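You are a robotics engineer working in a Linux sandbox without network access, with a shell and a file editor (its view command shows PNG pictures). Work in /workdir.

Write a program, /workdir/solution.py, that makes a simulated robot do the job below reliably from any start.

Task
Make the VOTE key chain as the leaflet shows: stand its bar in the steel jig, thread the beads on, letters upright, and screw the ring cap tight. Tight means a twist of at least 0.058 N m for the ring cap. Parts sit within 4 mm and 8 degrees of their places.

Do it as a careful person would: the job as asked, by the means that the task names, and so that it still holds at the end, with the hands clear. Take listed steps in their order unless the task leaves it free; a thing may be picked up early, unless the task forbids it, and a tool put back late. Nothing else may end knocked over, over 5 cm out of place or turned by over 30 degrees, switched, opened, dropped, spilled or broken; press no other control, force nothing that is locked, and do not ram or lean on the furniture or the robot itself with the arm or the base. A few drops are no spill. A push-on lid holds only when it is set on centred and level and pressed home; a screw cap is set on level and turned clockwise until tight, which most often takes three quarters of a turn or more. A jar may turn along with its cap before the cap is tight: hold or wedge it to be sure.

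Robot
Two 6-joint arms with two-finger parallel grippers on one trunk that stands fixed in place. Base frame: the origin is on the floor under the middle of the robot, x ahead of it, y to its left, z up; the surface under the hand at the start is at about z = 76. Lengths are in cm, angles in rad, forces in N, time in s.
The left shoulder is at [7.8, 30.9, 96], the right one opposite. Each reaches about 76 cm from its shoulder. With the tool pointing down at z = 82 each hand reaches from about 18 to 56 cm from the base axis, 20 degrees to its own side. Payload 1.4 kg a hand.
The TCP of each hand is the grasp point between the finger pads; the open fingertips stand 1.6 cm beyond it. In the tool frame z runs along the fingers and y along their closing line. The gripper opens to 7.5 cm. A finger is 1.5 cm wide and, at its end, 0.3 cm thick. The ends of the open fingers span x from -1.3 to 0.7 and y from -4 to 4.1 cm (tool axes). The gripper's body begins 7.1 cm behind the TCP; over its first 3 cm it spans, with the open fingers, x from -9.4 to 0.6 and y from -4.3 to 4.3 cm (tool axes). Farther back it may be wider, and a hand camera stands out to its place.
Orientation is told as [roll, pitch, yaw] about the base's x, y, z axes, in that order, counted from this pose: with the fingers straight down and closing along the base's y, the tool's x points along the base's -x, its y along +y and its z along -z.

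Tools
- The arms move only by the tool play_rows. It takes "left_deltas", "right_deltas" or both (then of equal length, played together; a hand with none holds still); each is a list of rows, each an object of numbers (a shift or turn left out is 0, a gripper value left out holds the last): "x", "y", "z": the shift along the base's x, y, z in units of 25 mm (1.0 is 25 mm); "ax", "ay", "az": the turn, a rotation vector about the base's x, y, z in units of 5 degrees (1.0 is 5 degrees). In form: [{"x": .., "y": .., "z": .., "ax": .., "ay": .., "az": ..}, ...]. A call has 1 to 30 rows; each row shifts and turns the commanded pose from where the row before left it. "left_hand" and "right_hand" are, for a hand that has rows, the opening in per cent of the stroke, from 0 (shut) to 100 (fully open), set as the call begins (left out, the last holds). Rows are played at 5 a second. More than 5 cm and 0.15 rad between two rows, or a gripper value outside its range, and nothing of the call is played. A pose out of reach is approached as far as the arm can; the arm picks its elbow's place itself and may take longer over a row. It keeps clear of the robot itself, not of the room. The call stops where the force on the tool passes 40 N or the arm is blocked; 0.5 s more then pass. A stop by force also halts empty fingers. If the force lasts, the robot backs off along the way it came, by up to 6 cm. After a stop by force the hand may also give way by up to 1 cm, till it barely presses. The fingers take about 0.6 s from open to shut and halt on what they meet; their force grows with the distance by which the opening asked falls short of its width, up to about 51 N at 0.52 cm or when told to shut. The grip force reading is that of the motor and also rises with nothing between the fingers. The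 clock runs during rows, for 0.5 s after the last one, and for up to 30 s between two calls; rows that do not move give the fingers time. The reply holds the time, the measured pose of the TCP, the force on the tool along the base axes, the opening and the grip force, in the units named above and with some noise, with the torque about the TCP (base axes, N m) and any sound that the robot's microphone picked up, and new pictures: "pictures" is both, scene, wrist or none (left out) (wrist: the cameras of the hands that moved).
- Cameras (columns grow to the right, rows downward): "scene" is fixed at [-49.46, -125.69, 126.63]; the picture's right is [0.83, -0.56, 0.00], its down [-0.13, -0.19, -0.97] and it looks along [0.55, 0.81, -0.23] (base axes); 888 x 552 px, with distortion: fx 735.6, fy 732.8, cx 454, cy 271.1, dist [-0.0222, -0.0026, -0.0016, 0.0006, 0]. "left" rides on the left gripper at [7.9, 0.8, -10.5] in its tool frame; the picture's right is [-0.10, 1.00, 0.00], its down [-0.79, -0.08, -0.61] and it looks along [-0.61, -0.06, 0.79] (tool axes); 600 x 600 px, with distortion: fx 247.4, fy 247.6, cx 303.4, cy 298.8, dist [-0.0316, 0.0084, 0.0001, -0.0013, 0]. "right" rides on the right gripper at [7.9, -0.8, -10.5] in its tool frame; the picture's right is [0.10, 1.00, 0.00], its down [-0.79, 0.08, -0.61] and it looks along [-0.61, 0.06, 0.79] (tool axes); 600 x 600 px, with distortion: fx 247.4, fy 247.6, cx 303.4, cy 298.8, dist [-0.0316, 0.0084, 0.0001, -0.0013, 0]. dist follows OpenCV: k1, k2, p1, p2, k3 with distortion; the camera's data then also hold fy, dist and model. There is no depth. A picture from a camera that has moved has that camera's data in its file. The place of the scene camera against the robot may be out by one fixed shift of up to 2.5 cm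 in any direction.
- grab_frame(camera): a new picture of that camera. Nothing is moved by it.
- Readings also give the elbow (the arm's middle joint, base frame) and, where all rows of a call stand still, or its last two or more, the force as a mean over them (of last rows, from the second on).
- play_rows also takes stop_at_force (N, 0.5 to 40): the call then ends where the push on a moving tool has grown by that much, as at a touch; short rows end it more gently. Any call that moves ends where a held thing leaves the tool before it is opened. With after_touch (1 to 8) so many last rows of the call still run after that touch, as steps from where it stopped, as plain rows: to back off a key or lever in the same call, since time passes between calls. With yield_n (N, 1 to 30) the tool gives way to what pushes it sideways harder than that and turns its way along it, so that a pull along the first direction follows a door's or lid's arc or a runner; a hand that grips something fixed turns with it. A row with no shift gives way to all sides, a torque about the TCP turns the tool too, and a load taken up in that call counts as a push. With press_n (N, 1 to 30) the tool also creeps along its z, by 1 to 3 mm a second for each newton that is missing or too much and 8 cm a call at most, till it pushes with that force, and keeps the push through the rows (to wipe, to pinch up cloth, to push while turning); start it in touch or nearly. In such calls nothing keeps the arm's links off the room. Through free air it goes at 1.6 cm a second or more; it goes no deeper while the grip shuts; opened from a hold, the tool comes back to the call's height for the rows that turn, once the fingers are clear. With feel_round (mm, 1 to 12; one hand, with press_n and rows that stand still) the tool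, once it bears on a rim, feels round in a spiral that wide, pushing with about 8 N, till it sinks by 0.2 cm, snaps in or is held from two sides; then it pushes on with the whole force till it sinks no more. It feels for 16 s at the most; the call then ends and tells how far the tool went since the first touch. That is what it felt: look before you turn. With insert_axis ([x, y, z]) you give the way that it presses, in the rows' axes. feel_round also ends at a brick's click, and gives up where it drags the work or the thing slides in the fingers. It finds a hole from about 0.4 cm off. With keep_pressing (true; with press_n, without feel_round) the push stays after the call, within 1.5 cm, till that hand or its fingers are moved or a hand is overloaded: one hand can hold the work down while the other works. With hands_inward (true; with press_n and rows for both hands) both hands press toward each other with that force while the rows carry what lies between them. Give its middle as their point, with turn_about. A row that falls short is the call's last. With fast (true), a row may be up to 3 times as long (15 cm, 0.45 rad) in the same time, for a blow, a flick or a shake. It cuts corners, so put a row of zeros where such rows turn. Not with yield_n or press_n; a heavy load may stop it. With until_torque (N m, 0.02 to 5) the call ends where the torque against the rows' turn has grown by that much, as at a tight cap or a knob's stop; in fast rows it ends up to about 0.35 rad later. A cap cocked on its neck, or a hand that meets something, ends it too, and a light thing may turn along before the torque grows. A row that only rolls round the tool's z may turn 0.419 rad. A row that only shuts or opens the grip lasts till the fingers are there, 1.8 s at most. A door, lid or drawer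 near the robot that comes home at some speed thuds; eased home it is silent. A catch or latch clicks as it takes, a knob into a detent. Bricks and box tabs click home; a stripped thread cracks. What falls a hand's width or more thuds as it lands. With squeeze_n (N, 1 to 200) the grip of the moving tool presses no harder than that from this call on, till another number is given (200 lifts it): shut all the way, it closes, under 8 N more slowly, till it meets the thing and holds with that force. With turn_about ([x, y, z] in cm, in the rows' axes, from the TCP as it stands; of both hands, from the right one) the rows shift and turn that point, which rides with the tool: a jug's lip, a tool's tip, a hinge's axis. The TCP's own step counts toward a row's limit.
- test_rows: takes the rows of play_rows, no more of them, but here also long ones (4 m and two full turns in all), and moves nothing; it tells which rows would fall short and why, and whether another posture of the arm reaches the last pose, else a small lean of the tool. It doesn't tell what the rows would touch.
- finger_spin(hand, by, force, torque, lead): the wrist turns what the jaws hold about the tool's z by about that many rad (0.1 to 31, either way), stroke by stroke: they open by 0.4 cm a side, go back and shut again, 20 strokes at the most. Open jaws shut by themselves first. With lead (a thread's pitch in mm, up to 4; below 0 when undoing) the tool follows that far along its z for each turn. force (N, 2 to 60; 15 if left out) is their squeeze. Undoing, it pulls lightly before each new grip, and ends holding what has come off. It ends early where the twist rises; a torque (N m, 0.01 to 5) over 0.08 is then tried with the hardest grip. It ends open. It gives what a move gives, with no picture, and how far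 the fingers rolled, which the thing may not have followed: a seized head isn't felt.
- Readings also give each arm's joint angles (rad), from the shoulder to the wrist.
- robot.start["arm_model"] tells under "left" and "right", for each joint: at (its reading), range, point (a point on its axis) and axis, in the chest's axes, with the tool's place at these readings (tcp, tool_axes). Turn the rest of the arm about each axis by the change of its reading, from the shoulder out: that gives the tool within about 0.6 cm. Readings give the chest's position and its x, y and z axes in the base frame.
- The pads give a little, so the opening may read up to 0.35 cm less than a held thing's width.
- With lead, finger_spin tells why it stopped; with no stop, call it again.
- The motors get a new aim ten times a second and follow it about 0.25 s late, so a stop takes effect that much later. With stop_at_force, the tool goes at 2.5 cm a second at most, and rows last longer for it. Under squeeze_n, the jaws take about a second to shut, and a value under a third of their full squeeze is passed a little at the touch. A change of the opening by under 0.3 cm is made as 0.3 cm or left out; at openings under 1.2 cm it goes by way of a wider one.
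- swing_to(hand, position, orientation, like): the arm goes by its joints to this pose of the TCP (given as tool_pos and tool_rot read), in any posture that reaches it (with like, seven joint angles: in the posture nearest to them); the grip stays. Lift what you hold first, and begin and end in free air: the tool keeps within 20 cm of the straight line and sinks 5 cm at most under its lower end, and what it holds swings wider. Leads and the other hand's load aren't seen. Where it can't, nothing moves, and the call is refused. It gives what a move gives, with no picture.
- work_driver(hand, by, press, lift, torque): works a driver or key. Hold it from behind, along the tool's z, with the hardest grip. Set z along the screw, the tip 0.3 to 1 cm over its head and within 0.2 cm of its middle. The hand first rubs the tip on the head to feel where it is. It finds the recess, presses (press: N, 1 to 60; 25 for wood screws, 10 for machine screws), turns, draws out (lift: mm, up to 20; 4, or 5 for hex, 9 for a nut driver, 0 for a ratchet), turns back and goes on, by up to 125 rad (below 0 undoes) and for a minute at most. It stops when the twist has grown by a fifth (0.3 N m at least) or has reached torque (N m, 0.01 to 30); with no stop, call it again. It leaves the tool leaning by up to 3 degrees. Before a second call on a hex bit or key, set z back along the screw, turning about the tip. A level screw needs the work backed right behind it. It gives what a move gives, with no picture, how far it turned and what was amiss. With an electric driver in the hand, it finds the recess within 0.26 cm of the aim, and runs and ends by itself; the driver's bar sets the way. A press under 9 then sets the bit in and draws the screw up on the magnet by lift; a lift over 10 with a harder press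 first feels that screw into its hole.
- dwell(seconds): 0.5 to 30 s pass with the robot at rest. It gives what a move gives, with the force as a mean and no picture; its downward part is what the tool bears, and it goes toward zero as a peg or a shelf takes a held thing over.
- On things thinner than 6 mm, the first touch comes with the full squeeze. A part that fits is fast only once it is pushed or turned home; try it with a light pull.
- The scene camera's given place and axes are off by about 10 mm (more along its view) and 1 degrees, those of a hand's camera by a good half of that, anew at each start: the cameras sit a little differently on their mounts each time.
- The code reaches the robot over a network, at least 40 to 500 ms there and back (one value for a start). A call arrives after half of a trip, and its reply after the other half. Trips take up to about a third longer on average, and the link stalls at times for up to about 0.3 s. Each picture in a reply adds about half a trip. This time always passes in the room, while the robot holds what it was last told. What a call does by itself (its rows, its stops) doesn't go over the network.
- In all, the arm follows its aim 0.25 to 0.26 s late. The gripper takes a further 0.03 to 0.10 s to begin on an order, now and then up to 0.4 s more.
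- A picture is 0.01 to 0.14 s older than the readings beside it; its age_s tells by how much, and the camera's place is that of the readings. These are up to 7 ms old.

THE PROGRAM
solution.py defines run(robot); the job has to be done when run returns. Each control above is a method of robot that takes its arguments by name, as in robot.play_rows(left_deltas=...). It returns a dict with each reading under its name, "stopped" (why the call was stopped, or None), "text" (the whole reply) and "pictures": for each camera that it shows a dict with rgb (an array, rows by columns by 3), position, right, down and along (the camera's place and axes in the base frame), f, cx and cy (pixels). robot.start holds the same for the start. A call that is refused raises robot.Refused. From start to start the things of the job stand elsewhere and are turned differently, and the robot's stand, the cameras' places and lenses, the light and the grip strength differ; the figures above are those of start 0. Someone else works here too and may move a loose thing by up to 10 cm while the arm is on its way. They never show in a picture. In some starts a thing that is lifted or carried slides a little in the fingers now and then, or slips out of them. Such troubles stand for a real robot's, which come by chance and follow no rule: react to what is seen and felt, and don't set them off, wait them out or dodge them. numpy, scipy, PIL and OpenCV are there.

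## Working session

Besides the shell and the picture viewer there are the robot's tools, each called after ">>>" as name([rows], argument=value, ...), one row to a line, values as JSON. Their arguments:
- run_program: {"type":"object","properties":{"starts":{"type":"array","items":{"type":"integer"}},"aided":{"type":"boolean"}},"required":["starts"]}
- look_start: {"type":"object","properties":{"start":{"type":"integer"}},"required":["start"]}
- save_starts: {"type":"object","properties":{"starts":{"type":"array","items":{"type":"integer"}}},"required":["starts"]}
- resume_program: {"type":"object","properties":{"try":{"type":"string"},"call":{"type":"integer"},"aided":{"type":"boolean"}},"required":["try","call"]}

Start 0 reads:
time_s: 0.0
left_tool_pos: [28.08, 43.22, 98.11]
left_tool_rot: [0.007, 0.002, 0.006]
left_wrist_force: [0.4, 0.6, -0.3]
left_ft_torque: [0.0, 0.0, -0.01]
left_width: 7.49
left_finger_force: 0.1
left_joint angles: [-0.459, 0.089, 0.0, 1.73, 1.323, 1.578, -0.456]
left_elbow: [9.9, 31.9, 122.3]
right_tool_pos: [35.04, -23.02, 100.5]
right_tool_rot: [0.005, -0.002, 0.003]
right_wrist_force: [0.1, -0.8, -0.9]
right_ft_torque: [0.0, 0.0, 0.01]
right_width: 7.49
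right_finger_force: 0.1
right_joint angles: [0.204, 0.271, 0.0, 1.417, 1.45, 1.566, 0.199]
right_elbow: [14.9, -28.2, 121.41]
chest position: [-0.0, -0.0, 95.99]
chest axes: [[1.0, 0.0, 0.0], [0.0, 1.0, 0.0], [0.0, 0.0, 1.0]]
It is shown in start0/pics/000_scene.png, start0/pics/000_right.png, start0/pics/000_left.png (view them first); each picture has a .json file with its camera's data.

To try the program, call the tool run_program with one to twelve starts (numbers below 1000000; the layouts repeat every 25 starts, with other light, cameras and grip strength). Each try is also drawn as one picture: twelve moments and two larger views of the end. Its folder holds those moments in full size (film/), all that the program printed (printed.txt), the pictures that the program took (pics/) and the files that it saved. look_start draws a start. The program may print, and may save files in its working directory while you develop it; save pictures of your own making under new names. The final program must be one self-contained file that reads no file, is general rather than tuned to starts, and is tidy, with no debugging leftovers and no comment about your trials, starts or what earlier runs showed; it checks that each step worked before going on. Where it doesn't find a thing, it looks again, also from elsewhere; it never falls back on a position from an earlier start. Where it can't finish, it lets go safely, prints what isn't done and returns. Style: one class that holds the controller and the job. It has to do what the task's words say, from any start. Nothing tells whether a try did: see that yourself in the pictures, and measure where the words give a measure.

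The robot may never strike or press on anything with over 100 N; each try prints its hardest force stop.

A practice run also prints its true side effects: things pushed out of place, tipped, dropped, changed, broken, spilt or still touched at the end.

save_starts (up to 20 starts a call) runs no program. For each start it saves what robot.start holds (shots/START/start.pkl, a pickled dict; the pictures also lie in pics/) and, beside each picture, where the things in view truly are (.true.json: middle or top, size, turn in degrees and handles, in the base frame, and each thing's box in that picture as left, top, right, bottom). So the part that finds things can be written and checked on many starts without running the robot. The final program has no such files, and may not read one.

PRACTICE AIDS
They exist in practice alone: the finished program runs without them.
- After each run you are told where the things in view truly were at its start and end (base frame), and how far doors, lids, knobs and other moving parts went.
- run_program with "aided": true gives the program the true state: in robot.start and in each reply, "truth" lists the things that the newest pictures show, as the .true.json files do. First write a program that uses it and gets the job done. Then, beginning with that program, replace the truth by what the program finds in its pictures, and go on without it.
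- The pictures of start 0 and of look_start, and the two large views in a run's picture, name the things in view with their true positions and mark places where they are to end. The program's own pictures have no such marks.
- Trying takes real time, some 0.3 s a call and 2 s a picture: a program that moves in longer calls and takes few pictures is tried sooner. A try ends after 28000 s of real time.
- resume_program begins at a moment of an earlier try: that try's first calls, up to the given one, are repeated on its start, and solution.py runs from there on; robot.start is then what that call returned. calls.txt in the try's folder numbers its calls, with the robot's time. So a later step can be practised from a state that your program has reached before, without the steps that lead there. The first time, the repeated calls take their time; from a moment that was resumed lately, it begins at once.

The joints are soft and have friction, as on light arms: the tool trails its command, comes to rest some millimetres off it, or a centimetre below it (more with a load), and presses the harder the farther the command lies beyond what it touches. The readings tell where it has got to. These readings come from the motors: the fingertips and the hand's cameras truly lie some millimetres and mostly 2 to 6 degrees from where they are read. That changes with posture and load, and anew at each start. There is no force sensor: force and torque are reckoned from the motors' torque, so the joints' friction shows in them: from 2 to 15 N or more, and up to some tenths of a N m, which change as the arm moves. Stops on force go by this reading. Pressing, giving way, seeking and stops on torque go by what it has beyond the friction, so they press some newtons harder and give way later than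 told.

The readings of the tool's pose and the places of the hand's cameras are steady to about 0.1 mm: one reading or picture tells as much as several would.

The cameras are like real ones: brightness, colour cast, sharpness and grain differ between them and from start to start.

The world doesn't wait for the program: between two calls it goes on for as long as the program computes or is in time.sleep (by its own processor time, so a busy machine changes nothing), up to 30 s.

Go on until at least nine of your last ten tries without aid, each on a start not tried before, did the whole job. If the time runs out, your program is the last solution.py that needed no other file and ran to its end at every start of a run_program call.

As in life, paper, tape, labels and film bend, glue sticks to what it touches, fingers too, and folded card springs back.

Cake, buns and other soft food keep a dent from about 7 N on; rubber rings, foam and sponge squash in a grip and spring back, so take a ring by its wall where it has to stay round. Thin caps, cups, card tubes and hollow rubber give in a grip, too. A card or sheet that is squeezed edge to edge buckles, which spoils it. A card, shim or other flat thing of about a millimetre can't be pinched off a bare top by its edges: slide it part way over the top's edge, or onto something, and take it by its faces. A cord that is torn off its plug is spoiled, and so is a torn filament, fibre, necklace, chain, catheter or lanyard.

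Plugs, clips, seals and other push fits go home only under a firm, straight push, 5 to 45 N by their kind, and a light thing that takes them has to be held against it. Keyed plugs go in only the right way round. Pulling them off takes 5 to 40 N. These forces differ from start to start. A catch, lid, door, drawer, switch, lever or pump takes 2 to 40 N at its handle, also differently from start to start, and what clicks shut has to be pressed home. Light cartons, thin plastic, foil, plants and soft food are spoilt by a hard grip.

```bash
cd /workdir; ls -laR . | head -50; for f in start0/pics/*.json; do echo $f; cat $f; echo; done; nproc; python3 -V; python3 -c "import cv2, scipy, numpy; print(cv2.__version__, scipy.__version__, numpy.__version__)"
```

```text
.:
total 16
drwxr-xr-x  4 agent agent 4096 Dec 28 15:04 .
drwxr-xr-x 22 root  root  4096 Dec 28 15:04 ..
drwxr-xr-x  2 agent agent 4096 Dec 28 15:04 pics
drwxr-xr-x  3 agent agent 4096 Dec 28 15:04 start0

./pics:
total 8
drwxr-xr-x 2 agent agent 4096 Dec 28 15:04 .
drwxr-xr-x 4 agent agent 4096 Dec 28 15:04 ..

./start0:
total 12
drwxr-xr-x 3 agent agent 4096 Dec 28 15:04 .
drwxr-xr-x 4 agent agent 4096 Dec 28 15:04 ..
drwxr-xr-x 2 agent agent 4096 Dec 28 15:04 pics

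./start0/pics:
total 1564
drwxr-xr-x 2 agent agent   4096 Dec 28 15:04 .
drwxr-xr-x 3 agent agent   4096 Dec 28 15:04 ..
-rw-r--r-- 1 agent agent    275 Jan  1  1970 000_left.json
-rw-r--r-- 1 agent agent 425391 Jan  1  1970 000_left.png
-rw-r--r-- 1 agent agent    275 Jan  1  1970 000_right.json
-rw-r--r-- 1 agent agent 538602 Jan  1  1970 000_right.png
-rw-r--r-- 1 agent agent    278 Jan  1  1970 000_scene.json
-rw-r--r-- 1 agent agent 612929 Jan  1  1970 000_scene.png
start0/pics/000_left.json
{"position": [20.15, 43.9, 108.59], "right": [0.0932, 0.9957, 0.0058], "down": [0.7888, -0.0774, 0.6098], "along": [0.6076, -0.0523, -0.7926], "f": 247.4, "cx": 303.4, "cy": 298.8, "fy": 247.6, "dist": [-0.0316, 0.0084, 0.0001, -0.0013, 0], "model": "radial", "age_s": 0.023}
start0/pics/000_right.json
{"position": [27.04, -23.91, 110.92], "right": [-0.101, 0.9949, 0.0049], "down": [0.7855, 0.0766, 0.6141], "along": [0.6105, 0.0658, -0.7892], "f": 247.4, "cx": 303.4, "cy": 298.8, "fy": 247.6, "dist": [-0.0316, 0.0084, 0.0001, -0.0013, 0], "model": "radial", "age_s": 0.033}
start0/pics/000_scene.json
{"position": [-49.46, -125.69, 126.63], "right": [0.8278, -0.561, 0.0], "down": [-0.1306, -0.1927, -0.9725], "along": [0.5455, 0.8051, -0.2328], "f": 735.6, "cx": 454.0, "cy": 271.1, "fy": 732.8, "dist": [-0.0222, -0.0026, -0.0016, 0.0006, 0], "model": "radial", "age_s": 0.047}
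2
Python 3.13.15
4.12.0 1.16.1 2.3.5
```

View /workdir/start0/pics/000_scene.png

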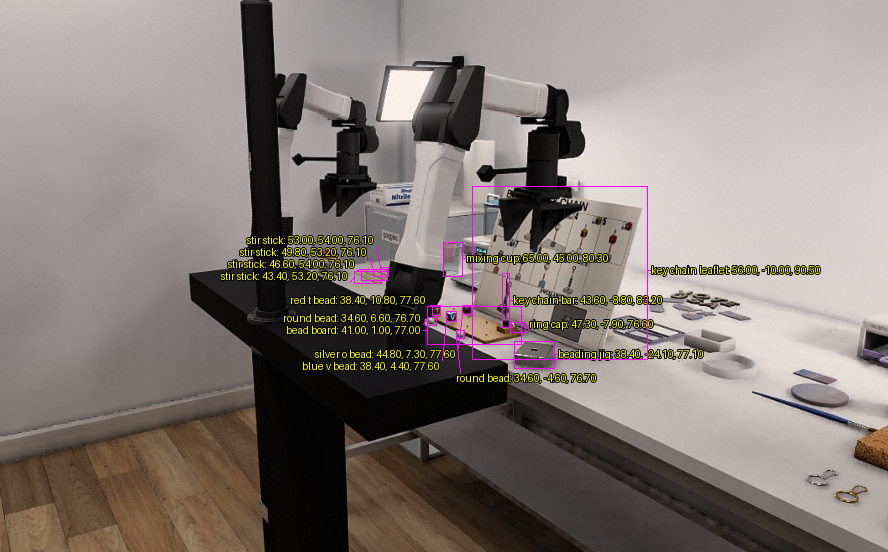

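View /workdir/start0/pics/000_right.png

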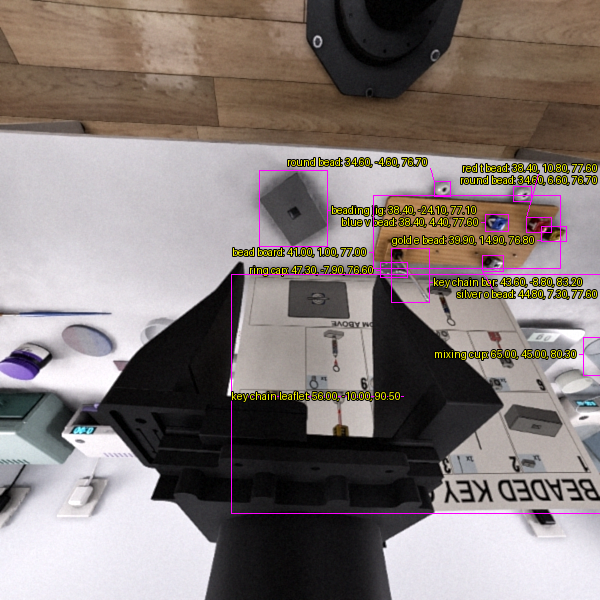

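View /workdir/start0/pics/000_left.png

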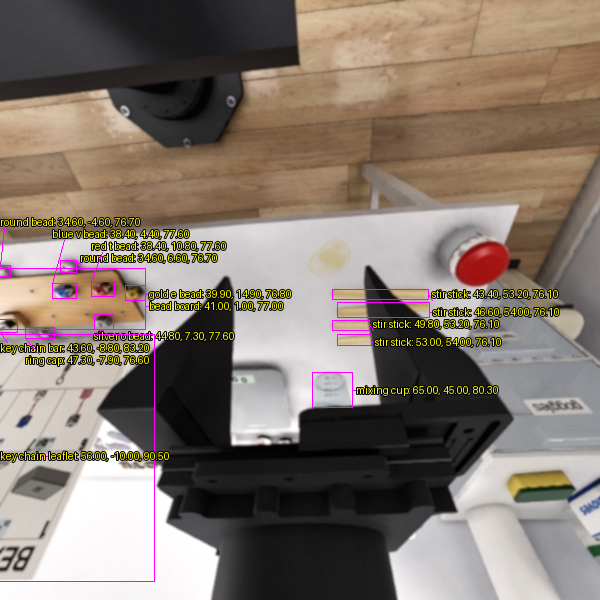

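>>> save_starts(starts=[0,1,2,3,4,5,6,7,8,9,10,11,12,13,14,15,16,17,18,19])

```text
shots/0: start.pkl, pics/000_scene.true.json, pics/000_right.true.json, pics/000_left.true.json
shots/1: start.pkl, pics/000_scene.true.json, pics/000_right.true.json, pics/000_left.true.json
shots/2: start.pkl, pics/000_scene.true.json, pics/000_right.true.json, pics/000_left.true.json
shots/3: start.pkl, pics/000_scene.true.json, pics/000_right.true.json, pics/000_left.true.json
shots/4: start.pkl, pics/000_scene.true.json, pics/000_right.true.json, pics/000_left.true.json
shots/5: start.pkl, pics/000_scene.true.json, pics/000_right.true.json, pics/000_left.true.json
shots/6: start.pkl, pics/000_scene.true.json, pics/000_right.true.json, pics/000_left.true.json
shots/7: start.pkl, pics/000_scene.true.json, pics/000_right.true.json, pics/000_left.true.json
shots/8: start.pkl, pics/000_scene.true.json, pics/000_right.true.json, pics/000_left.true.json
shots/9: start.pkl, pics/000_scene.true.json, pics/000_right.true.json, pics/000_left.true.json
shots/10: start.pkl, pics/000_scene.true.json, pics/000_right.true.json, pics/000_left.true.json
shots/11: start.pkl, pics/000_scene.true.json, pics/000_right.true.json, pics/000_left.true.json
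shots/12: start.pkl, pics/000_scene.true.json, pics/000_right.true.json, pics/000_left.true.json
shots/13: start.pkl, pics/000_scene.true.json, pics/000_right.true.json, pics/000_left.true.json
shots/14: start.pkl, pics/000_scene.true.json, pics/000_right.true.json, pics/000_left.true.json
shots/15: start.pkl, pics/000_scene.true.json, pics/000_right.true.json, pics/000_left.true.json
shots/16: start.pkl, pics/000_scene.true.json, pics/000_right.true.json, pics/000_left.true.json
shots/17: start.pkl, pics/000_scene.true.json, pics/000_right.true.json, pics/000_left.true.json
shots/18: start.pkl, pics/000_scene.true.json, pics/000_right.true.json, pics/000_left.true.json
shots/19: start.pkl, pics/000_scene.true.json, pics/000_right.true.json, pics/000_left.true.json
```

```bash
cd /workdir; ls -R shots/0; cat shots/0/pics/000_right.true.json; echo; cat shots/0/pics/000_scene.true.json; python3 -c "
import pickle
d=pickle.load(open('shots/0/start.pkl','rb'))
for k,v in d.items():
    if k=='pictures':
        for c,p in v.items(): print(c,{kk:(vv if kk!='rgb' else vv.shape) for kk,vv in p.items()})
    else: print(k,repr(v))
"
```

```text
shots/0:
pics
start.pkl

shots/0/pics:
000_left.json
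000_left.png
000_left.true.json
000_right.json
000_right.png
000_right.true.json
000_scene.json
000_scene.png
000_scene.true.json
{"time_s": 0.0, "things": [{"name": "beading jig", "centre": [38.4, -24.1, 77.1], "size": [8.0, 6.0, 2.2], "yaw": 35.0, "tilt": 0, "foot_top_z": [76.0, 78.2], "box": [259, 170, 327, 246]}, {"name": "key chain bar", "centre": [43.6, -8.8, 83.2], "size": [1.2, 1.2, 12.8], "yaw": -90.0, "tilt": 0, "foot_top_z": [76.8, 89.6], "box": [391, 248, 429, 302]}, {"name": "round bead", "centre": [34.6, 6.6, 76.7], "size": [1.8, 1.7, 1.4], "yaw": 167.0, "tilt": 0, "foot_top_z": [76.0, 77.4], "box": [513, 186, 531, 201]}, {"name": "gold e bead", "centre": [39.9, 14.9, 76.8], "size": [1.7, 1.7, 1.7], "yaw": -82.0, "tilt": 0, "foot_top_z": [76.0, 77.7], "box": [541, 226, 566, 241]}, {"name": "red t bead", "centre": [38.4, 10.8, 77.6], "size": [1.7, 1.7, 1.7], "yaw": -85.0, "tilt": 0, "foot_top_z": [76.8, 78.5], "box": [526, 217, 551, 232]}, {"name": "silver o bead", "centre": [44.8, 7.3, 77.6], "size": [1.7, 1.7, 1.7], "yaw": -11.0, "tilt": 0, "foot_top_z": [76.8, 78.5], "box": [482, 255, 503, 271]}, {"name": "blue v bead", "centre": [38.4, 4.4, 77.6], "size": [1.7, 1.7, 1.7], "yaw": -96.0, "tilt": 0, "foot_top_z": [76.8, 78.5], "box": [485, 214, 508, 231]}, {"name": "round bead", "centre": [34.6, -4.6, 76.7], "size": [1.8, 1.7, 1.4], "yaw": 80.0, "tilt": 0, "foot_top_z": [76.0, 77.4], "box": [434, 181, 450, 196]}, {"name": "ring cap", "centre": [47.3, -7.9, 76.6], "size": [3.0, 1.3, 4.3], "yaw": -14.0, "tilt": 92, "foot_top_z": [75.4, 77.8], "box": [380, 262, 407, 277]}, {"name": "key chain leaflet", "centre": [56.0, -10.0, 90.5], "size": [42.0, 13.6, 29.0], "yaw": -90.0, "tilt": 0, "foot_top_z": [76.0, 105.0], "box": [231, 274, 606, 513]}, {"name": "stir stick",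 "centre": [43.4, 53.2, 76.1], "size": [15.0, 1.8, 0.2], "yaw": -94.0, "tilt": 0, "foot_top_z": [76.0, 76.2]}, {"name": "stir stick", "centre": [46.6, 54.0, 76.1], "size": [15.0, 1.8, 0.2], "yaw": -89.0, "tilt": 0, "foot_top_z": [76.0, 76.2]}, {"name": "stir stick", "centre": [49.8, 53.2, 76.1], "size": [15.0, 1.8, 0.2], "yaw": -92.0, "tilt": 0, "foot_top_z": [76.0, 76.2]}, {"name": "bead board", "centre": [41.0, 1.0, 77.0], "size": [25.0, 10.0, 2.0], "yaw": -90.0, "tilt": 0, "foot_top_z": [76.0, 78.0], "box": [373, 195, 560, 268]}, {"name": "stir stick", "centre": [53.0, 54.0, 76.1], "size": [15.0, 1.8, 0.2], "yaw": -87.0, "tilt": 0, "foot_top_z": [76.0, 76.2]}, {"name": "mixing cup", "centre": [65.0, 45.0, 80.3], "size": [8.2, 8.0, 8.5], "yaw": -90.0, "tilt": 0, "foot_top_z": [76.0, 84.5], "box": [583, 337, 605, 375]}]}
{"time_s": 0.0, "things": [{"name": "beading jig", "centre": [38.4, -24.1, 77.1], "size": [8.0, 6.0, 2.2], "yaw": 35.0, "tilt": 0, "foot_top_z": [76.0, 78.2], "box": [514, 341, 554, 368]}, {"name": "key chain bar", "centre": [43.6, -8.8, 83.2], "size": [1.2, 1.2, 12.8], "yaw": -90.0, "tilt": 0, "foot_top_z": [76.8, 89.6], "box": [502, 273, 509, 327]}, {"name": "round bead", "centre": [34.6, 6.6, 76.7], "size": [1.8, 1.7, 1.4], "yaw": 167.0, "tilt": 0, "foot_top_z": [76.0, 77.4], "box": [427, 317, 436, 325]}, {"name": "gold e bead", "centre": [39.9, 14.9, 76.8], "size": [1.7, 1.7, 1.7], "yaw": -82.0, "tilt": 0, "foot_top_z": [76.0, 77.7]}, {"name": "red t bead", "centre": [38.4, 10.8, 77.6], "size": [1.7, 1.7, 1.7], "yaw": -85.0, "tilt": 0, "foot_top_z": [76.8, 78.5], "box": [432, 305, 440, 315]}, {"name": "silver o bead", "centre": [44.8, 7.3, 77.6], "size": [1.7, 1.7, 1.7], "yaw": -11.0, "tilt": 0, "foot_top_z": [76.8, 78.5], "box": [462, 305, 471, 314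]}, {"name": "blue v bead", "centre": [38.4, 4.4, 77.6], "size": [1.7, 1.7, 1.7], "yaw": -96.0, "tilt": 0, "foot_top_z": [76.8, 78.5], "box": [446, 311, 456, 321]}, {"name": "round bead", "centre": [34.6, -4.6, 76.7], "size": [1.8, 1.7, 1.4], "yaw": 80.0, "tilt": 0, "foot_top_z": [76.0, 77.4], "box": [456, 330, 464, 338]}, {"name": "ring cap", "centre": [47.3, -7.9, 76.6], "size": [3.0, 1.3, 4.3], "yaw": -14.0, "tilt": 92, "foot_top_z": [75.4, 77.8], "box": [510, 322, 525, 332]}, {"name": "key chain leaflet", "centre": [56.0, -10.0, 90.5], "size": [42.0, 13.6, 29.0], "yaw": -90.0, "tilt": 0, "foot_top_z": [76.0, 105.0], "box": [472, 186, 647, 359]}, {"name": "stir stick", "centre": [43.4, 53.2, 76.1], "size": [15.0, 1.8, 0.2], "yaw": -94.0, "tilt": 0, "foot_top_z": [76.0, 76.2], "box": [354, 271, 381, 283]}, {"name": "stir stick", "centre": [46.6, 54.0, 76.1], "size": [15.0, 1.8, 0.2], "yaw": -89.0, "tilt": 0, "foot_top_z": [76.0, 76.2], "box": [361, 269, 387, 280]}, {"name": "stir stick", "centre": [49.8, 53.2, 76.1], "size": [15.0, 1.8, 0.2], "yaw": -92.0, "tilt": 0, "foot_top_z": [76.0, 76.2], "box": [373, 269, 388, 276]}, {"name": "bead board", "centre": [41.0, 1.0, 77.0], "size": [25.0, 10.0, 2.0], "yaw": -90.0, "tilt": 0, "foot_top_z": [76.0, 78.0], "box": [427, 306, 521, 344]}, {"name": "stir stick", "centre": [53.0, 54.0, 76.1], "size": [15.0, 1.8, 0.2], "yaw": -87.0, "tilt": 0, "foot_top_z": [76.0, 76.2], "box": [380, 267, 388, 271]}, {"name": "mixing cup", "centre": [65.0, 45.0, 80.3], "size": [8.2, 8.0, 8.5], "yaw": -90.0, "tilt": 0, "foot_top_z": [76.0, 84.5], "box": [443, 242, 462, 276]}]}stopped None
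text 'time_s: 0.0\nleft_tool_pos: [28.08, 43.22, 98.11]\nleft_tool_rot: [0.007, 0.002, 0.006]\nleft_wrist_force: [0.4, 0.6, -0.3]\nleft_ft_torque: [0.0, 0.0, -0.01]\nleft_width: 7.49\nleft_finger_force: 0.1\nleft_joint angles: [-0.459, 0.089, 0.0, 1.73, 1.323, 1.578, -0.456]\nleft_elbow: [9.9, 31.9, 122.3]\nright_tool_pos: [35.04, -23.02, 100.5]\nright_tool_rot: [0.005, -0.002, 0.003]\nright_wrist_force: [0.1, -0.8, -0.9]\nright_ft_torque: [0.0, 0.0, 0.01]\nright_width: 7.49\nright_finger_force: 0.1\nright_joint angles: [0.204, 0.271, 0.0, 1.417, 1.45, 1.566, 0.199]\nright_elbow: [14.9, -28.2, 121.41]\nchest position: [-0.0, -0.0, 95.99]\nchest axes: [[1.0, 0.0, 0.0], [0.0, 1.0, 0.0], [0.0, 0.0, 1.0]]'
time_s 0.0
left_tool_pos [28.08, 43.22, 98.11]
left_tool_rot [0.007, 0.002, 0.006]
left_wrist_force [0.4, 0.6, -0.3]
left_ft_torque [0.0, 0.0, -0.01]
left_width 7.49
left_finger_force 0.1
left_joint angles [-0.459, 0.089, 0.0, 1.73, 1.323, 1.578, -0.456]
left_elbow [9.9, 31.9, 122.3]
right_tool_pos [35.04, -23.02, 100.5]
right_tool_rot [0.005, -0.002, 0.003]
right_wrist_force [0.1, -0.8, -0.9]
right_ft_torque [0.0, 0.0, 0.01]
right_width 7.49
right_finger_force 0.1
right_joint angles [0.204, 0.271, 0.0, 1.417, 1.45, 1.566, 0.199]
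right_elbow [14.9, -28.2, 121.41]
chest position [-0.0, -0.0, 95.99]
chest axes [[1.0, 0.0, 0.0], [0.0, 1.0, 0.0], [0.0, 0.0, 1.0]]
scene {'position': array([ -49.46, -125.69,  126.63]), 'right': array([ 0.8278, -0.561 ,  0.    ]), 'down': array([-0.1306, -0.1927, -0.9725]), 'along': array([ 0.5455,  0.8051, -0.2328]), 'f': 735.6, 'cx': 454.0, 'cy': 271.1, 'fy': 732.8, 'dist': array([-0.0222, -0.0026, -0.0016,  0.0006,  0.    ]), 'model': 'radial', 'age_s': 0.047, 'rgb': (552, 888, 3)}
right {'position': array([ 27.04, -23.91, 110.92]), 'right': array([-0.101 ,  0.9949,  0.0049]), 'down': array([0.7855, 0.0766, 0.6141]), 'along': array([ 0.6105,  0.0658, -0.7892]), 'f': 247.4, 'cx': 303.4, 'cy': 298.8, 'fy': 247.6, 'dist': array([-0.0316,  0.0084,  0.0001, -0.0013,  0.    ]), 'model': 'radial', 'age_s': 0.033, 'rgb': (600, 600, 3)}
left {'position': array([ 20.15,  43.9 , 108.59]), 'right': array([0.0932, 0.9957, 0.0058]), 'down': array([ 0.7888, -0.0774,  0.6098]), 'along': array([ 0.6076, -0.0523, -0.7926]), 'f': 247.4, 'cx': 303.4, 'cy': 298.8, 'fy': 247.6, 'dist': array([-0.0316,  0.0084,  0.0001, -0.0013,  0.    ]), 'model': 'radial', 'age_s': 0.023, 'rgb': (600, 600, 3)}
arm_model {'left': {'at': [-0.45955, 0.08866, 0.0, 1.72945, 1.32244, 1.5776, -0.45483], 'range': [[-2.58309, 3.01942], [-1.53589, 2.05949], [0.0, 0.0], [0.03491, 3.05433], [-1.53589, 1.53589], [0.03491, 3.10669], [-2.05949, 2.05949]], 'point': [[6.0, 30.0, -4.09], [7.79, 30.88, 0.0], [7.79, 30.88, 0.0], [9.89, 31.92, 26.3], [32.5, 43.11, 26.12], [36.04, 44.87, 18.72], [32.5, 43.14, 15.19]], 'axis': [[0.0, 0.0, -1.0], [-0.4436, 0.8962, 0.0], [0.0, 0.0, 0.0], [-0.4436, 0.8962, 0.0], [-0.4436, 0.8962, 0.0], [0.8962, 0.4436, 0.0011], [0.002, -0.0066, 1.0]], 'slides': [False, False, False, False, False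, False, False], 'tcp': [28.07, 43.21, 2.1], 'tool_axes': [[-1.0, -0.0047, 0.002], [-0.0047, 1.0, 0.0066], [-0.002, 0.0066, -1.0]]}, 'right': {'at': [0.20351, 0.27035, 0.0, 1.41756, 1.45019, 1.56573, 0.19949], 'range': [[-2.58309, 3.01942], [-1.53589, 2.05949], [0.0, 0.0], [0.03491, 3.05433], [-1.53589, 1.53589], [0.03491, 3.10669], [-2.05949, 2.05949]], 'point': [[6.0, -30.0, -4.09], [7.96, -29.59, 0.0], [7.96, -29.59, 0.0], [14.86, -28.17, 25.44], [39.38, -23.11, 28.54], [43.28, -22.31, 21.15], [39.42, -23.09, 17.61]], 'axis': [[0.0, 0.0, 1.0], [-0.2021, 0.9794, 0.0], [0.0, 0.0, 0.0], [-0.2021, 0.9794, 0.0], [-0.2021, 0.9794, 0.0], [-0.9794, -0.2021, -0.0035], [0.0024, 0.0057, -1.0]], 'slides': [False, False, False, False, False, False, False], 'tcp': [35.05, -23.03, 4.5], 'tool_axes': [[-1.0, -0.004, -0.0024], [-0.004, 1.0, 0.0057], [0.0024, 0.0057, -1.0]]}}
```

>>> save_starts(starts=[20,21,22,23,24])

```text
shots/20: start.pkl, pics/000_scene.true.json, pics/000_right.true.json, pics/000_left.true.json
shots/21: start.pkl, pics/000_scene.true.json, pics/000_right.true.json, pics/000_left.true.json
shots/22: start.pkl, pics/000_scene.true.json, pics/000_right.true.json, pics/000_left.true.json
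shots/23: start.pkl, pics/000_scene.true.json, pics/000_right.true.json, pics/000_left.true.json
shots/24: start.pkl, pics/000_scene.true.json, pics/000_right.true.json, pics/000_left.true.json
```

```bash
cd /workdir; cat > lay.py <<'E'
import json,pickle
for s in range(25):
    th={}
    for c in ['scene','right','left']:
        for t in json.load(open(f'shots/{s}/pics/000_{c}.true.json'))['things']:
            th[(t['name'],tuple(t['centre']))]=t
    d=pickle.load(open(f'shots/{s}/start.pkl','rb'))
    print('---',s,d['left_tool_pos'],d['right_tool_pos'], d['chest position'])
    out=[]
    for k,t in sorted(th.items()):
        n=t['name']
        if any(w in n for w in ['bead','bar','cap','leaflet']):
            n=n.replace('key chain ','').replace(' bead','').replace('beading ','').replace('bead ','')
            out.append(f"{n} {t['centre'][0]},{t['centre'][1]},{t['centre'][2]} y{t['yaw']:.0f}"+(f" t{t['tilt']}" if t['tilt'] else ''))
    print(' | '.join(out))
E
python3 lay.py
```

```text
--- 0 [28.08, 43.22, 98.11] [35.04, -23.02, 100.5] [-0.0, -0.0, 95.99]
board 41.0,1.0,77.0 y-90 | jig 38.4,-24.1,77.1 y35 | blue v 38.4,4.4,77.6 y-96 | gold e 39.9,14.9,76.8 y-82 | bar 43.6,-8.8,83.2 y-90 | leaflet 56.0,-10.0,90.5 y-90 | red t 38.4,10.8,77.6 y-85 | ring cap 47.3,-7.9,76.6 y-14 t92 | round 34.6,-4.6,76.7 y80 | round 34.6,6.6,76.7 y167 | silver o 44.8,7.3,77.6 y-11
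--- 1 [23.98, 48.37, 98.48] [26.58, -6.79, 98.42] [0.0, 0.01, 96.0]
board 46.0,11.0,77.0 y-90 | jig 44.3,-6.7,77.1 y-171 | blue v 43.8,11.4,77.6 y-171 | gold e 50.5,5.5,77.6 y-29 | bar 48.6,1.2,83.2 y-90 | leaflet 60.6,-0.8,90.5 y-89 | red t 43.4,20.8,77.6 y-85 | ring cap 39.5,13.2,76.7 y147 t90 | round 45.4,0.8,77.5 y-91 | round 46.5,7.8,77.5 y144 | silver o 48.6,20.8,77.6 y-76
--- 2 [28.08, 43.09, 98.16] [27.38, -19.11, 102.32] [0.0, 0.0, 95.99]
board 51.0,1.0,77.0 y-90 | jig 48.2,-18.1,77.1 y-167 | blue v 44.6,3.8,76.8 y-70 | gold e 50.9,-1.2,77.6 y47 | bar 53.6,-8.8,83.2 y-90 | leaflet 66.0,-10.0,90.5 y-90 | red t 44.5,8.9,76.8 y103 t90 | ring cap 48.8,-11.4,77.1 y-51 t109 | round 53.5,-5.3,77.5 y105 | round 56.9,-8.7,76.7 y-166 | silver o 53.6,10.8,77.6 y-76
--- 3 [31.71, 23.66, 98.37] [27.12, -3.19, 98.44] [0.01, -0.01, 96.01]
board 46.0,16.0,77.0 y-90 | jig 45.4,-5.5,77.1 y37 | blue v 43.5,8.8,77.6 y104 | gold e 39.6,25.3,76.8 y-43 | bar 48.6,6.2,83.2 y-90 | leaflet 61.0,5.0,90.5 y-90 | red t 43.4,25.8,77.6 y-85 | ring cap 39.6,15.5,76.5 y-173 t99 | round 45.0,20.1,77.5 y-60 | round 53.4,21.2,76.8 y-164 t78 | silver o 48.6,25.8,77.6 y-76
--- 4 [31.37, 11.34, 98.33] [25.34, -10.02, 102.02] [-0.0, -0.01, 96.02]
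board 46.0,6.0,77.0 y-90 | jig 47.5,-15.0,77.1 y-90 | blue v 52.2,19.2,76.8 y136 | gold e 39.0,14.6,76.8 y29 | bar 48.6,-3.8,83.2 y-90 | leaflet 61.0,-5.0,90.5 y-90 | red t 43.4,15.8,77.6 y-85 | ring cap 49.9,0.7,77.3 y12 t98 | round 39.9,0.5,76.7 y-114 | round 44.5,-7.7,76.7 y150 | silver o 50.1,13.1,77.6 y104
--- 5 [31.72, 10.43, 98.4] [31.5, -11.15, 98.43] [-0.0, -0.01, 96.0]
board 46.0,6.0,77.0 y-90 | jig 44.6,-14.7,77.1 y44 | blue v 44.2,0.4,77.6 y160 | gold e 51.9,19.7,76.8 y32 | bar 48.6,-3.8,83.2 y-90 | leaflet 61.0,-5.0,90.5 y-90 | red t 41.3,20.0,76.8 y-120 | ring cap 41.2,-6.7,76.7 y79 t89 | round 39.8,7.1,76.7 y-3 | round 45.3,-5.9,77.5 y163 | silver o 38.9,1.9,76.8 y-83 t90
--- 6 [26.55, 6.94, 98.38] [31.86, -23.3, 98.39] [-0.01, -0.01, 96.01]
board 41.0,-4.0,77.0 y-90 | jig 38.9,-29.1,77.1 y-101 | blue v 34.2,-1.1,76.8 y-110 t90 | gold e 48.0,-7.9,76.8 y0 t90 | bar 43.6,-13.8,83.2 y-90 | leaflet 56.0,-15.0,90.5 y-90 | red t 38.4,5.8,77.6 y-85 | ring cap 45.4,0.3,77.2 y54 t104 | round 43.4,-4.7,77.5 y-79 | round 46.0,-18.0,76.7 y-47 | silver o 34.6,-6.3,76.8 y-128
--- 7 [29.53, 15.79, 98.39] [28.48, -42.06, 98.14] [0.02, -0.01, 96.0]
board 41.0,11.0,77.0 y-90 | jig 41.6,-7.6,77.1 y-79 | blue v 42.6,24.3,77.3 y-47 t26 | gold e 37.4,17.3,77.6 y-105 | bar 43.6,1.2,83.2 y-90 | leaflet 54.4,-3.0,90.5 y-90 | red t 49.4,21.8,76.8 y-105 t90 | ring cap 38.4,1.2,78.9 y-90 | round 34.6,13.7,76.7 y117 | round 38.4,8.0,77.5 y-90 | silver o 42.6,17.9,77.6 y-78
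--- 8 [35.06, 24.43, 98.4] [26.98, -4.08, 98.44] [-0.02, 0.01, 96.01]
board 46.0,11.0,77.0 y-90 | jig 45.4,-7.4,77.1 y2 | blue v 40.1,14.7,77.3 y144 t28 | gold e 46.1,6.0,77.6 y170 | bar 48.6,1.2,83.2 y-90 | leaflet 60.1,-7.0,90.5 y-91 | red t 49.8,24.8,76.8 y66 | ring cap 47.9,16.0,77.3 y-59 t97 | round 37.0,8.0,76.7 y-140 | round 37.4,18.2,76.8 y131 t102 | silver o 53.7,19.4,76.8 y-92 t90
--- 9 [30.65, 13.18, 100.48] [31.6, -11.19, 98.42] [-0.01, 0.01, 96.0]
board 46.0,6.0,77.0 y-90 | jig 47.6,-16.7,77.1 y-111 | blue v 39.7,3.6,76.8 y113 | gold e 48.6,3.0,77.6 y-102 | bar 48.6,-3.8,83.2 y-90 | leaflet 61.0,-5.0,90.5 y-90 | red t 39.1,12.7,76.8 y34 | ring cap 40.0,-2.3,76.6 y-178 t92 | round 40.1,-7.4,76.7 y-170 | round 46.8,12.4,77.5 y-69 | silver o 47.9,19.7,76.8 y76 t90
--- 10 [24.99, 47.06, 101.59] [25.43, -10.17, 101.43] [0.0, -0.03, 96.01]
board 46.0,11.0,77.0 y-90 | jig 46.9,-15.1,77.1 y139 | blue v 58.9,25.8,76.8 y152 | gold e 50.1,11.6,77.6 y168 | bar 48.6,1.2,83.2 y-90 | leaflet 61.0,0.0,90.5 y-90 | red t 39.2,14.1,76.8 y26 t90 | ring cap 44.2,-2.4,76.7 y99 t89 | round 43.0,10.5,77.5 y-102 | round 43.5,6.8,77.5 y67 | silver o 46.4,25.0,76.8 y84
--- 11 [33.17, 21.37, 98.42] [26.08, -8.07, 98.42] [0.0, -0.0, 96.0]
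board 41.0,11.0,77.0 y-90 | jig 38.6,-9.5,77.1 y3 | blue v 34.7,8.8,76.8 y-41 | gold e 41.1,8.9,77.6 y135 | bar 43.6,1.2,83.2 y-90 | leaflet 56.0,0.0,90.5 y-90 | red t 40.1,24.7,76.8 y36 | ring cap 34.9,-2.1,76.5 y4 t97 | round 39.0,19.6,77.5 y43 | round 40.6,1.2,77.5 y-116 | silver o 36.0,25.0,76.8 y148
--- 12 [29.2, 40.87, 98.16] [29.8, -25.76, 102.68] [-0.0, 0.02, 95.99]
board 46.0,-4.0,77.0 y-90 | jig 45.2,-28.7,77.1 y100 | blue v 43.4,-0.6,77.6 y-96 | gold e 39.2,-15.8,76.8 y-62 t90 | bar 48.6,-13.8,83.2 y-90 | leaflet 60.6,-15.5,90.5 y-90 | red t 40.8,9.8,76.8 y-148 | ring cap 45.3,-12.2,77.3 y-62 t98 | round 39.5,-7.8,76.7 y-179 | round 47.9,-6.0,77.5 y-104 | silver o 49.4,8.3,77.6 y157
--- 13 [30.75, 24.69, 98.4] [26.69, -6.22, 98.37] [-0.01, -0.01, 96.01]
board 46.0,16.0,77.0 y-90 | jig 46.9,-8.8,77.1 y106 | blue v 43.3,22.6,77.6 y-127 | gold e 39.6,2.2,76.8 y39 | bar 48.6,6.2,83.2 y-90 | leaflet 61.0,5.0,90.5 y-90 | red t 39.6,20.7,76.8 y-6 | ring cap 50.9,12.7,77.0 y-60 t81 | round 40.1,29.9,76.7 y147 | round 46.8,24.4,77.5 y169 | silver o 52.1,29.7,76.8 y-145 t90
--- 14 [32.02, 22.93, 103.07] [27.1, -3.26, 98.43] [0.02, -0.0, 96.0]
board 44.2,16.4,77.0 y-90 | jig 45.4,-9.5,77.1 y39 | blue v 44.4,17.9,77.6 y-36 | gold e 51.7,14.5,76.8 y143 | bar 46.9,6.6,83.2 y-90 | leaflet 61.0,5.0,90.5 y-90 | red t 41.4,28.8,77.6 y73 | ring cap 38.3,14.0,77.0 y-98 t114 | round 40.1,2.0,76.7 y164 | round 51.7,6.8,76.7 y-6 | silver o 46.8,26.2,77.6 y-76
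--- 15 [26.2, 7.63, 98.41] [32.07, -23.09, 98.41] [0.01, 0.0, 95.99]
board 51.0,-4.0,77.0 y-90 | jig 50.7,-27.9,77.1 y-81 | blue v 44.7,0.5,76.8 y80 | gold e 51.0,0.1,77.6 y-68 | bar 53.6,-13.8,83.2 y-90 | leaflet 66.0,-15.0,90.5 y-90 | red t 52.5,10.0,76.8 y-87 | ring cap 45.5,-9.1,76.9 y78 t83 | round 48.3,-17.9,76.7 y-70 | round 55.4,-2.6,77.5 y110 | silver o 57.1,9.3,76.8 y-179
--- 16 [30.98, 12.69, 98.4] [25.36, -10.12, 102.29] [-0.01, 0.0, 95.99]
board 46.0,6.0,77.0 y-90 | jig 45.9,-17.9,77.1 y-61 | blue v 40.2,6.2,77.3 y58 t27 | gold e 40.4,-7.6,76.8 y-157 | bar 48.6,-3.8,83.2 y-90 | leaflet 61.0,-5.0,90.5 y-90 | red t 43.4,15.8,77.6 y-85 | ring cap 50.8,1.5,77.0 y-57 t80 | round 40.9,19.5,76.7 y-114 | round 41.1,1.2,77.5 y-50 | silver o 47.6,12.8,77.6 y36
--- 17 [26.33, 45.53, 98.24] [31.49, -11.02, 98.44] [0.0, -0.01, 96.0]
board 49.7,4.6,77.0 y-87 | jig 53.1,-19.7,77.1 y-2 | blue v 47.1,10.5,77.6 y141 | gold e 52.4,1.7,77.6 y-99 | bar 52.8,-5.1,83.2 y-87 | leaflet 66.0,-5.0,90.5 y-90 | red t 46.6,14.2,77.6 y-82 | ring cap 48.3,-7.3,77.3 y89 t98 | round 41.8,1.8,76.7 y-54 t180 | round 56.8,14.7,76.7 y-2 | silver o 56.4,19.1,76.8 y-125
--- 18 [26.59, 45.1, 100.45] [25.16, -46.83, 101.11] [0.02, 0.02, 95.99]
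jig 52.7,-18.8,77.1 y157 | blue v 55.6,13.2,77.6 y-160 | gold e 44.6,6.7,76.8 y-154 | bar 53.6,-3.8,83.2 y-90 | red t 51.1,16.1,77.6 y134 | ring cap 50.6,-5.8,77.1 y-9 t106 | round 44.7,-1.4,76.7 y112 | round 53.6,-0.7,77.5 y13 | silver o 55.0,5.7,77.6 y59
--- 19 [29.93, 14.79, 98.34] [30.67, -13.48, 98.34] [0.01, -0.01, 96.01]
board 41.0,6.0,77.0 y-90 | jig 42.5,-15.0,77.1 y-90 | blue v 38.4,9.4,77.6 y-96 | gold e 43.6,3.0,77.6 y-102 | bar 43.6,-3.8,83.2 y-90 | leaflet 55.1,-6.1,90.5 y-90 | red t 34.6,13.7,76.8 y-32 | ring cap 36.5,3.4,77.1 y90 t78 | round 35.9,19.9,76.7 y126 | round 45.0,10.8,77.5 y75 | silver o 42.1,19.5,76.8 y-90
--- 20 [27.74, 43.84, 100.61] [33.54, -20.94, 98.41] [0.0, 0.01, 96.0]
board 46.0,1.0,77.0 y-90 | jig 48.0,-23.3,77.1 y52 | blue v 39.7,10.4,76.8 y-2 | gold e 52.5,14.4,76.8 y24 | bar 48.6,-8.8,83.2 y-90 | leaflet 61.0,-10.0,90.5 y-90 | red t 40.6,14.7,76.8 y-56 | ring cap 39.4,-0.4,76.8 y-74 t110 | round 43.4,-2.0,77.5 y-90 | round 45.0,-6.9,77.5 y-97 | silver o 38.6,-6.0,76.8 y-106 t90
--- 21 [27.72, 43.69, 98.28] [28.67, -17.06, 101.98] [-0.01, 0.0, 95.99]
board 51.0,-4.0,77.0 y-90 | jig 52.5,-25.0,77.1 y-90 | blue v 55.3,10.8,76.8 y-108 t90 | gold e 44.6,-5.2,76.8 y-69 | bar 53.6,-13.8,83.2 y-90 | leaflet 65.3,-12.8,90.5 y-90 | red t 49.0,9.2,77.3 y128 t29 | ring cap 51.5,4.5,77.3 y-94 t97 | round 50.4,-6.5,77.5 y95 | round 54.5,-8.9,77.5 y150 | silver o 55.7,3.0,77.6 y-30
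--- 22 [28.47, 42.71, 98.38] [28.06, -18.12, 101.34] [-0.0, 0.0, 95.99]
board 51.0,1.0,77.0 y-90 | jig 50.0,-24.3,77.1 y140 | blue v 44.6,-1.9,76.8 y-11 | gold e 52.3,8.0,77.6 y35 | bar 53.6,-8.8,83.2 y-90 | leaflet 66.0,-10.0,90.5 y-90 | red t 48.4,10.8,77.6 y-85 | ring cap 52.4,-3.7,77.3 y-153 t99 | round 49.4,14.7,76.7 y-132 | round 57.1,-4.7,76.8 y-52 t78 | silver o 58.0,8.4,76.8 y75 t90
--- 23 [34.98, 23.91, 98.37] [28.54, -42.29, 98.27] [0.01, -0.0, 96.0]
board 51.0,11.0,77.0 y-90 | jig 48.7,-14.9,77.1 y-13 | blue v 48.4,14.4,77.6 y-96 | gold e 53.7,11.3,77.6 y-150 | bar 53.6,1.2,83.2 y-90 | leaflet 65.1,-1.9,90.5 y-89 | red t 48.4,20.8,77.6 y-85 | ring cap 44.4,21.0,76.5 y7 t99 | round 44.5,-2.4,76.7 y-66 | round 50.9,24.5,76.7 y111 | silver o 56.6,24.9,76.8 y-112
--- 24 [27.19, 44.31, 98.08] [29.21, -16.14, 101.75] [-0.01, -0.0, 96.01]
board 51.0,1.0,77.0 y-90 | jig 49.6,-20.5,77.1 y109 | blue v 44.7,-0.5,76.8 y-128 | gold e 44.9,-5.0,76.8 y-164 | bar 53.6,-8.8,83.2 y-90 | leaflet 66.0,-10.0,90.5 y-90 | red t 44.5,13.9,76.8 y141 | ring cap 54.0,-3.6,77.4 y-179 t95 | round 44.9,8.8,76.7 y-56 | round 48.2,-10.5,77.5 y60 | silver o 54.0,15.8,76.8 y96 t90
```

```bash
cd /workdir; cat > crop.py <<'E'
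import sys
from PIL import Image
f,x0,y0,x1,y1,sc=sys.argv[1],*map(int,sys.argv[2:7])
im=Image.open(f).crop((x0,y0,x1,y1)); im=im.resize((im.width*sc,im.height*sc),Image.BICUBIC)
if len(sys.argv)>8: im=im.rotate(int(sys.argv[8]),expand=True)
im.save(sys.argv[7])
E
mkdir -p tmp; python3 crop.py shots/0/pics/000_scene.png 400 170 680 380 5 tmp/a.png; python3 crop.py shots/4/pics/000_right.png 0 0 600 600 2 tmp/b.png 180;python3 crop.py shots/3/pics/000_scene.png 0 0 888 552 1 tmp/c.png
```

```text
(no output)
```

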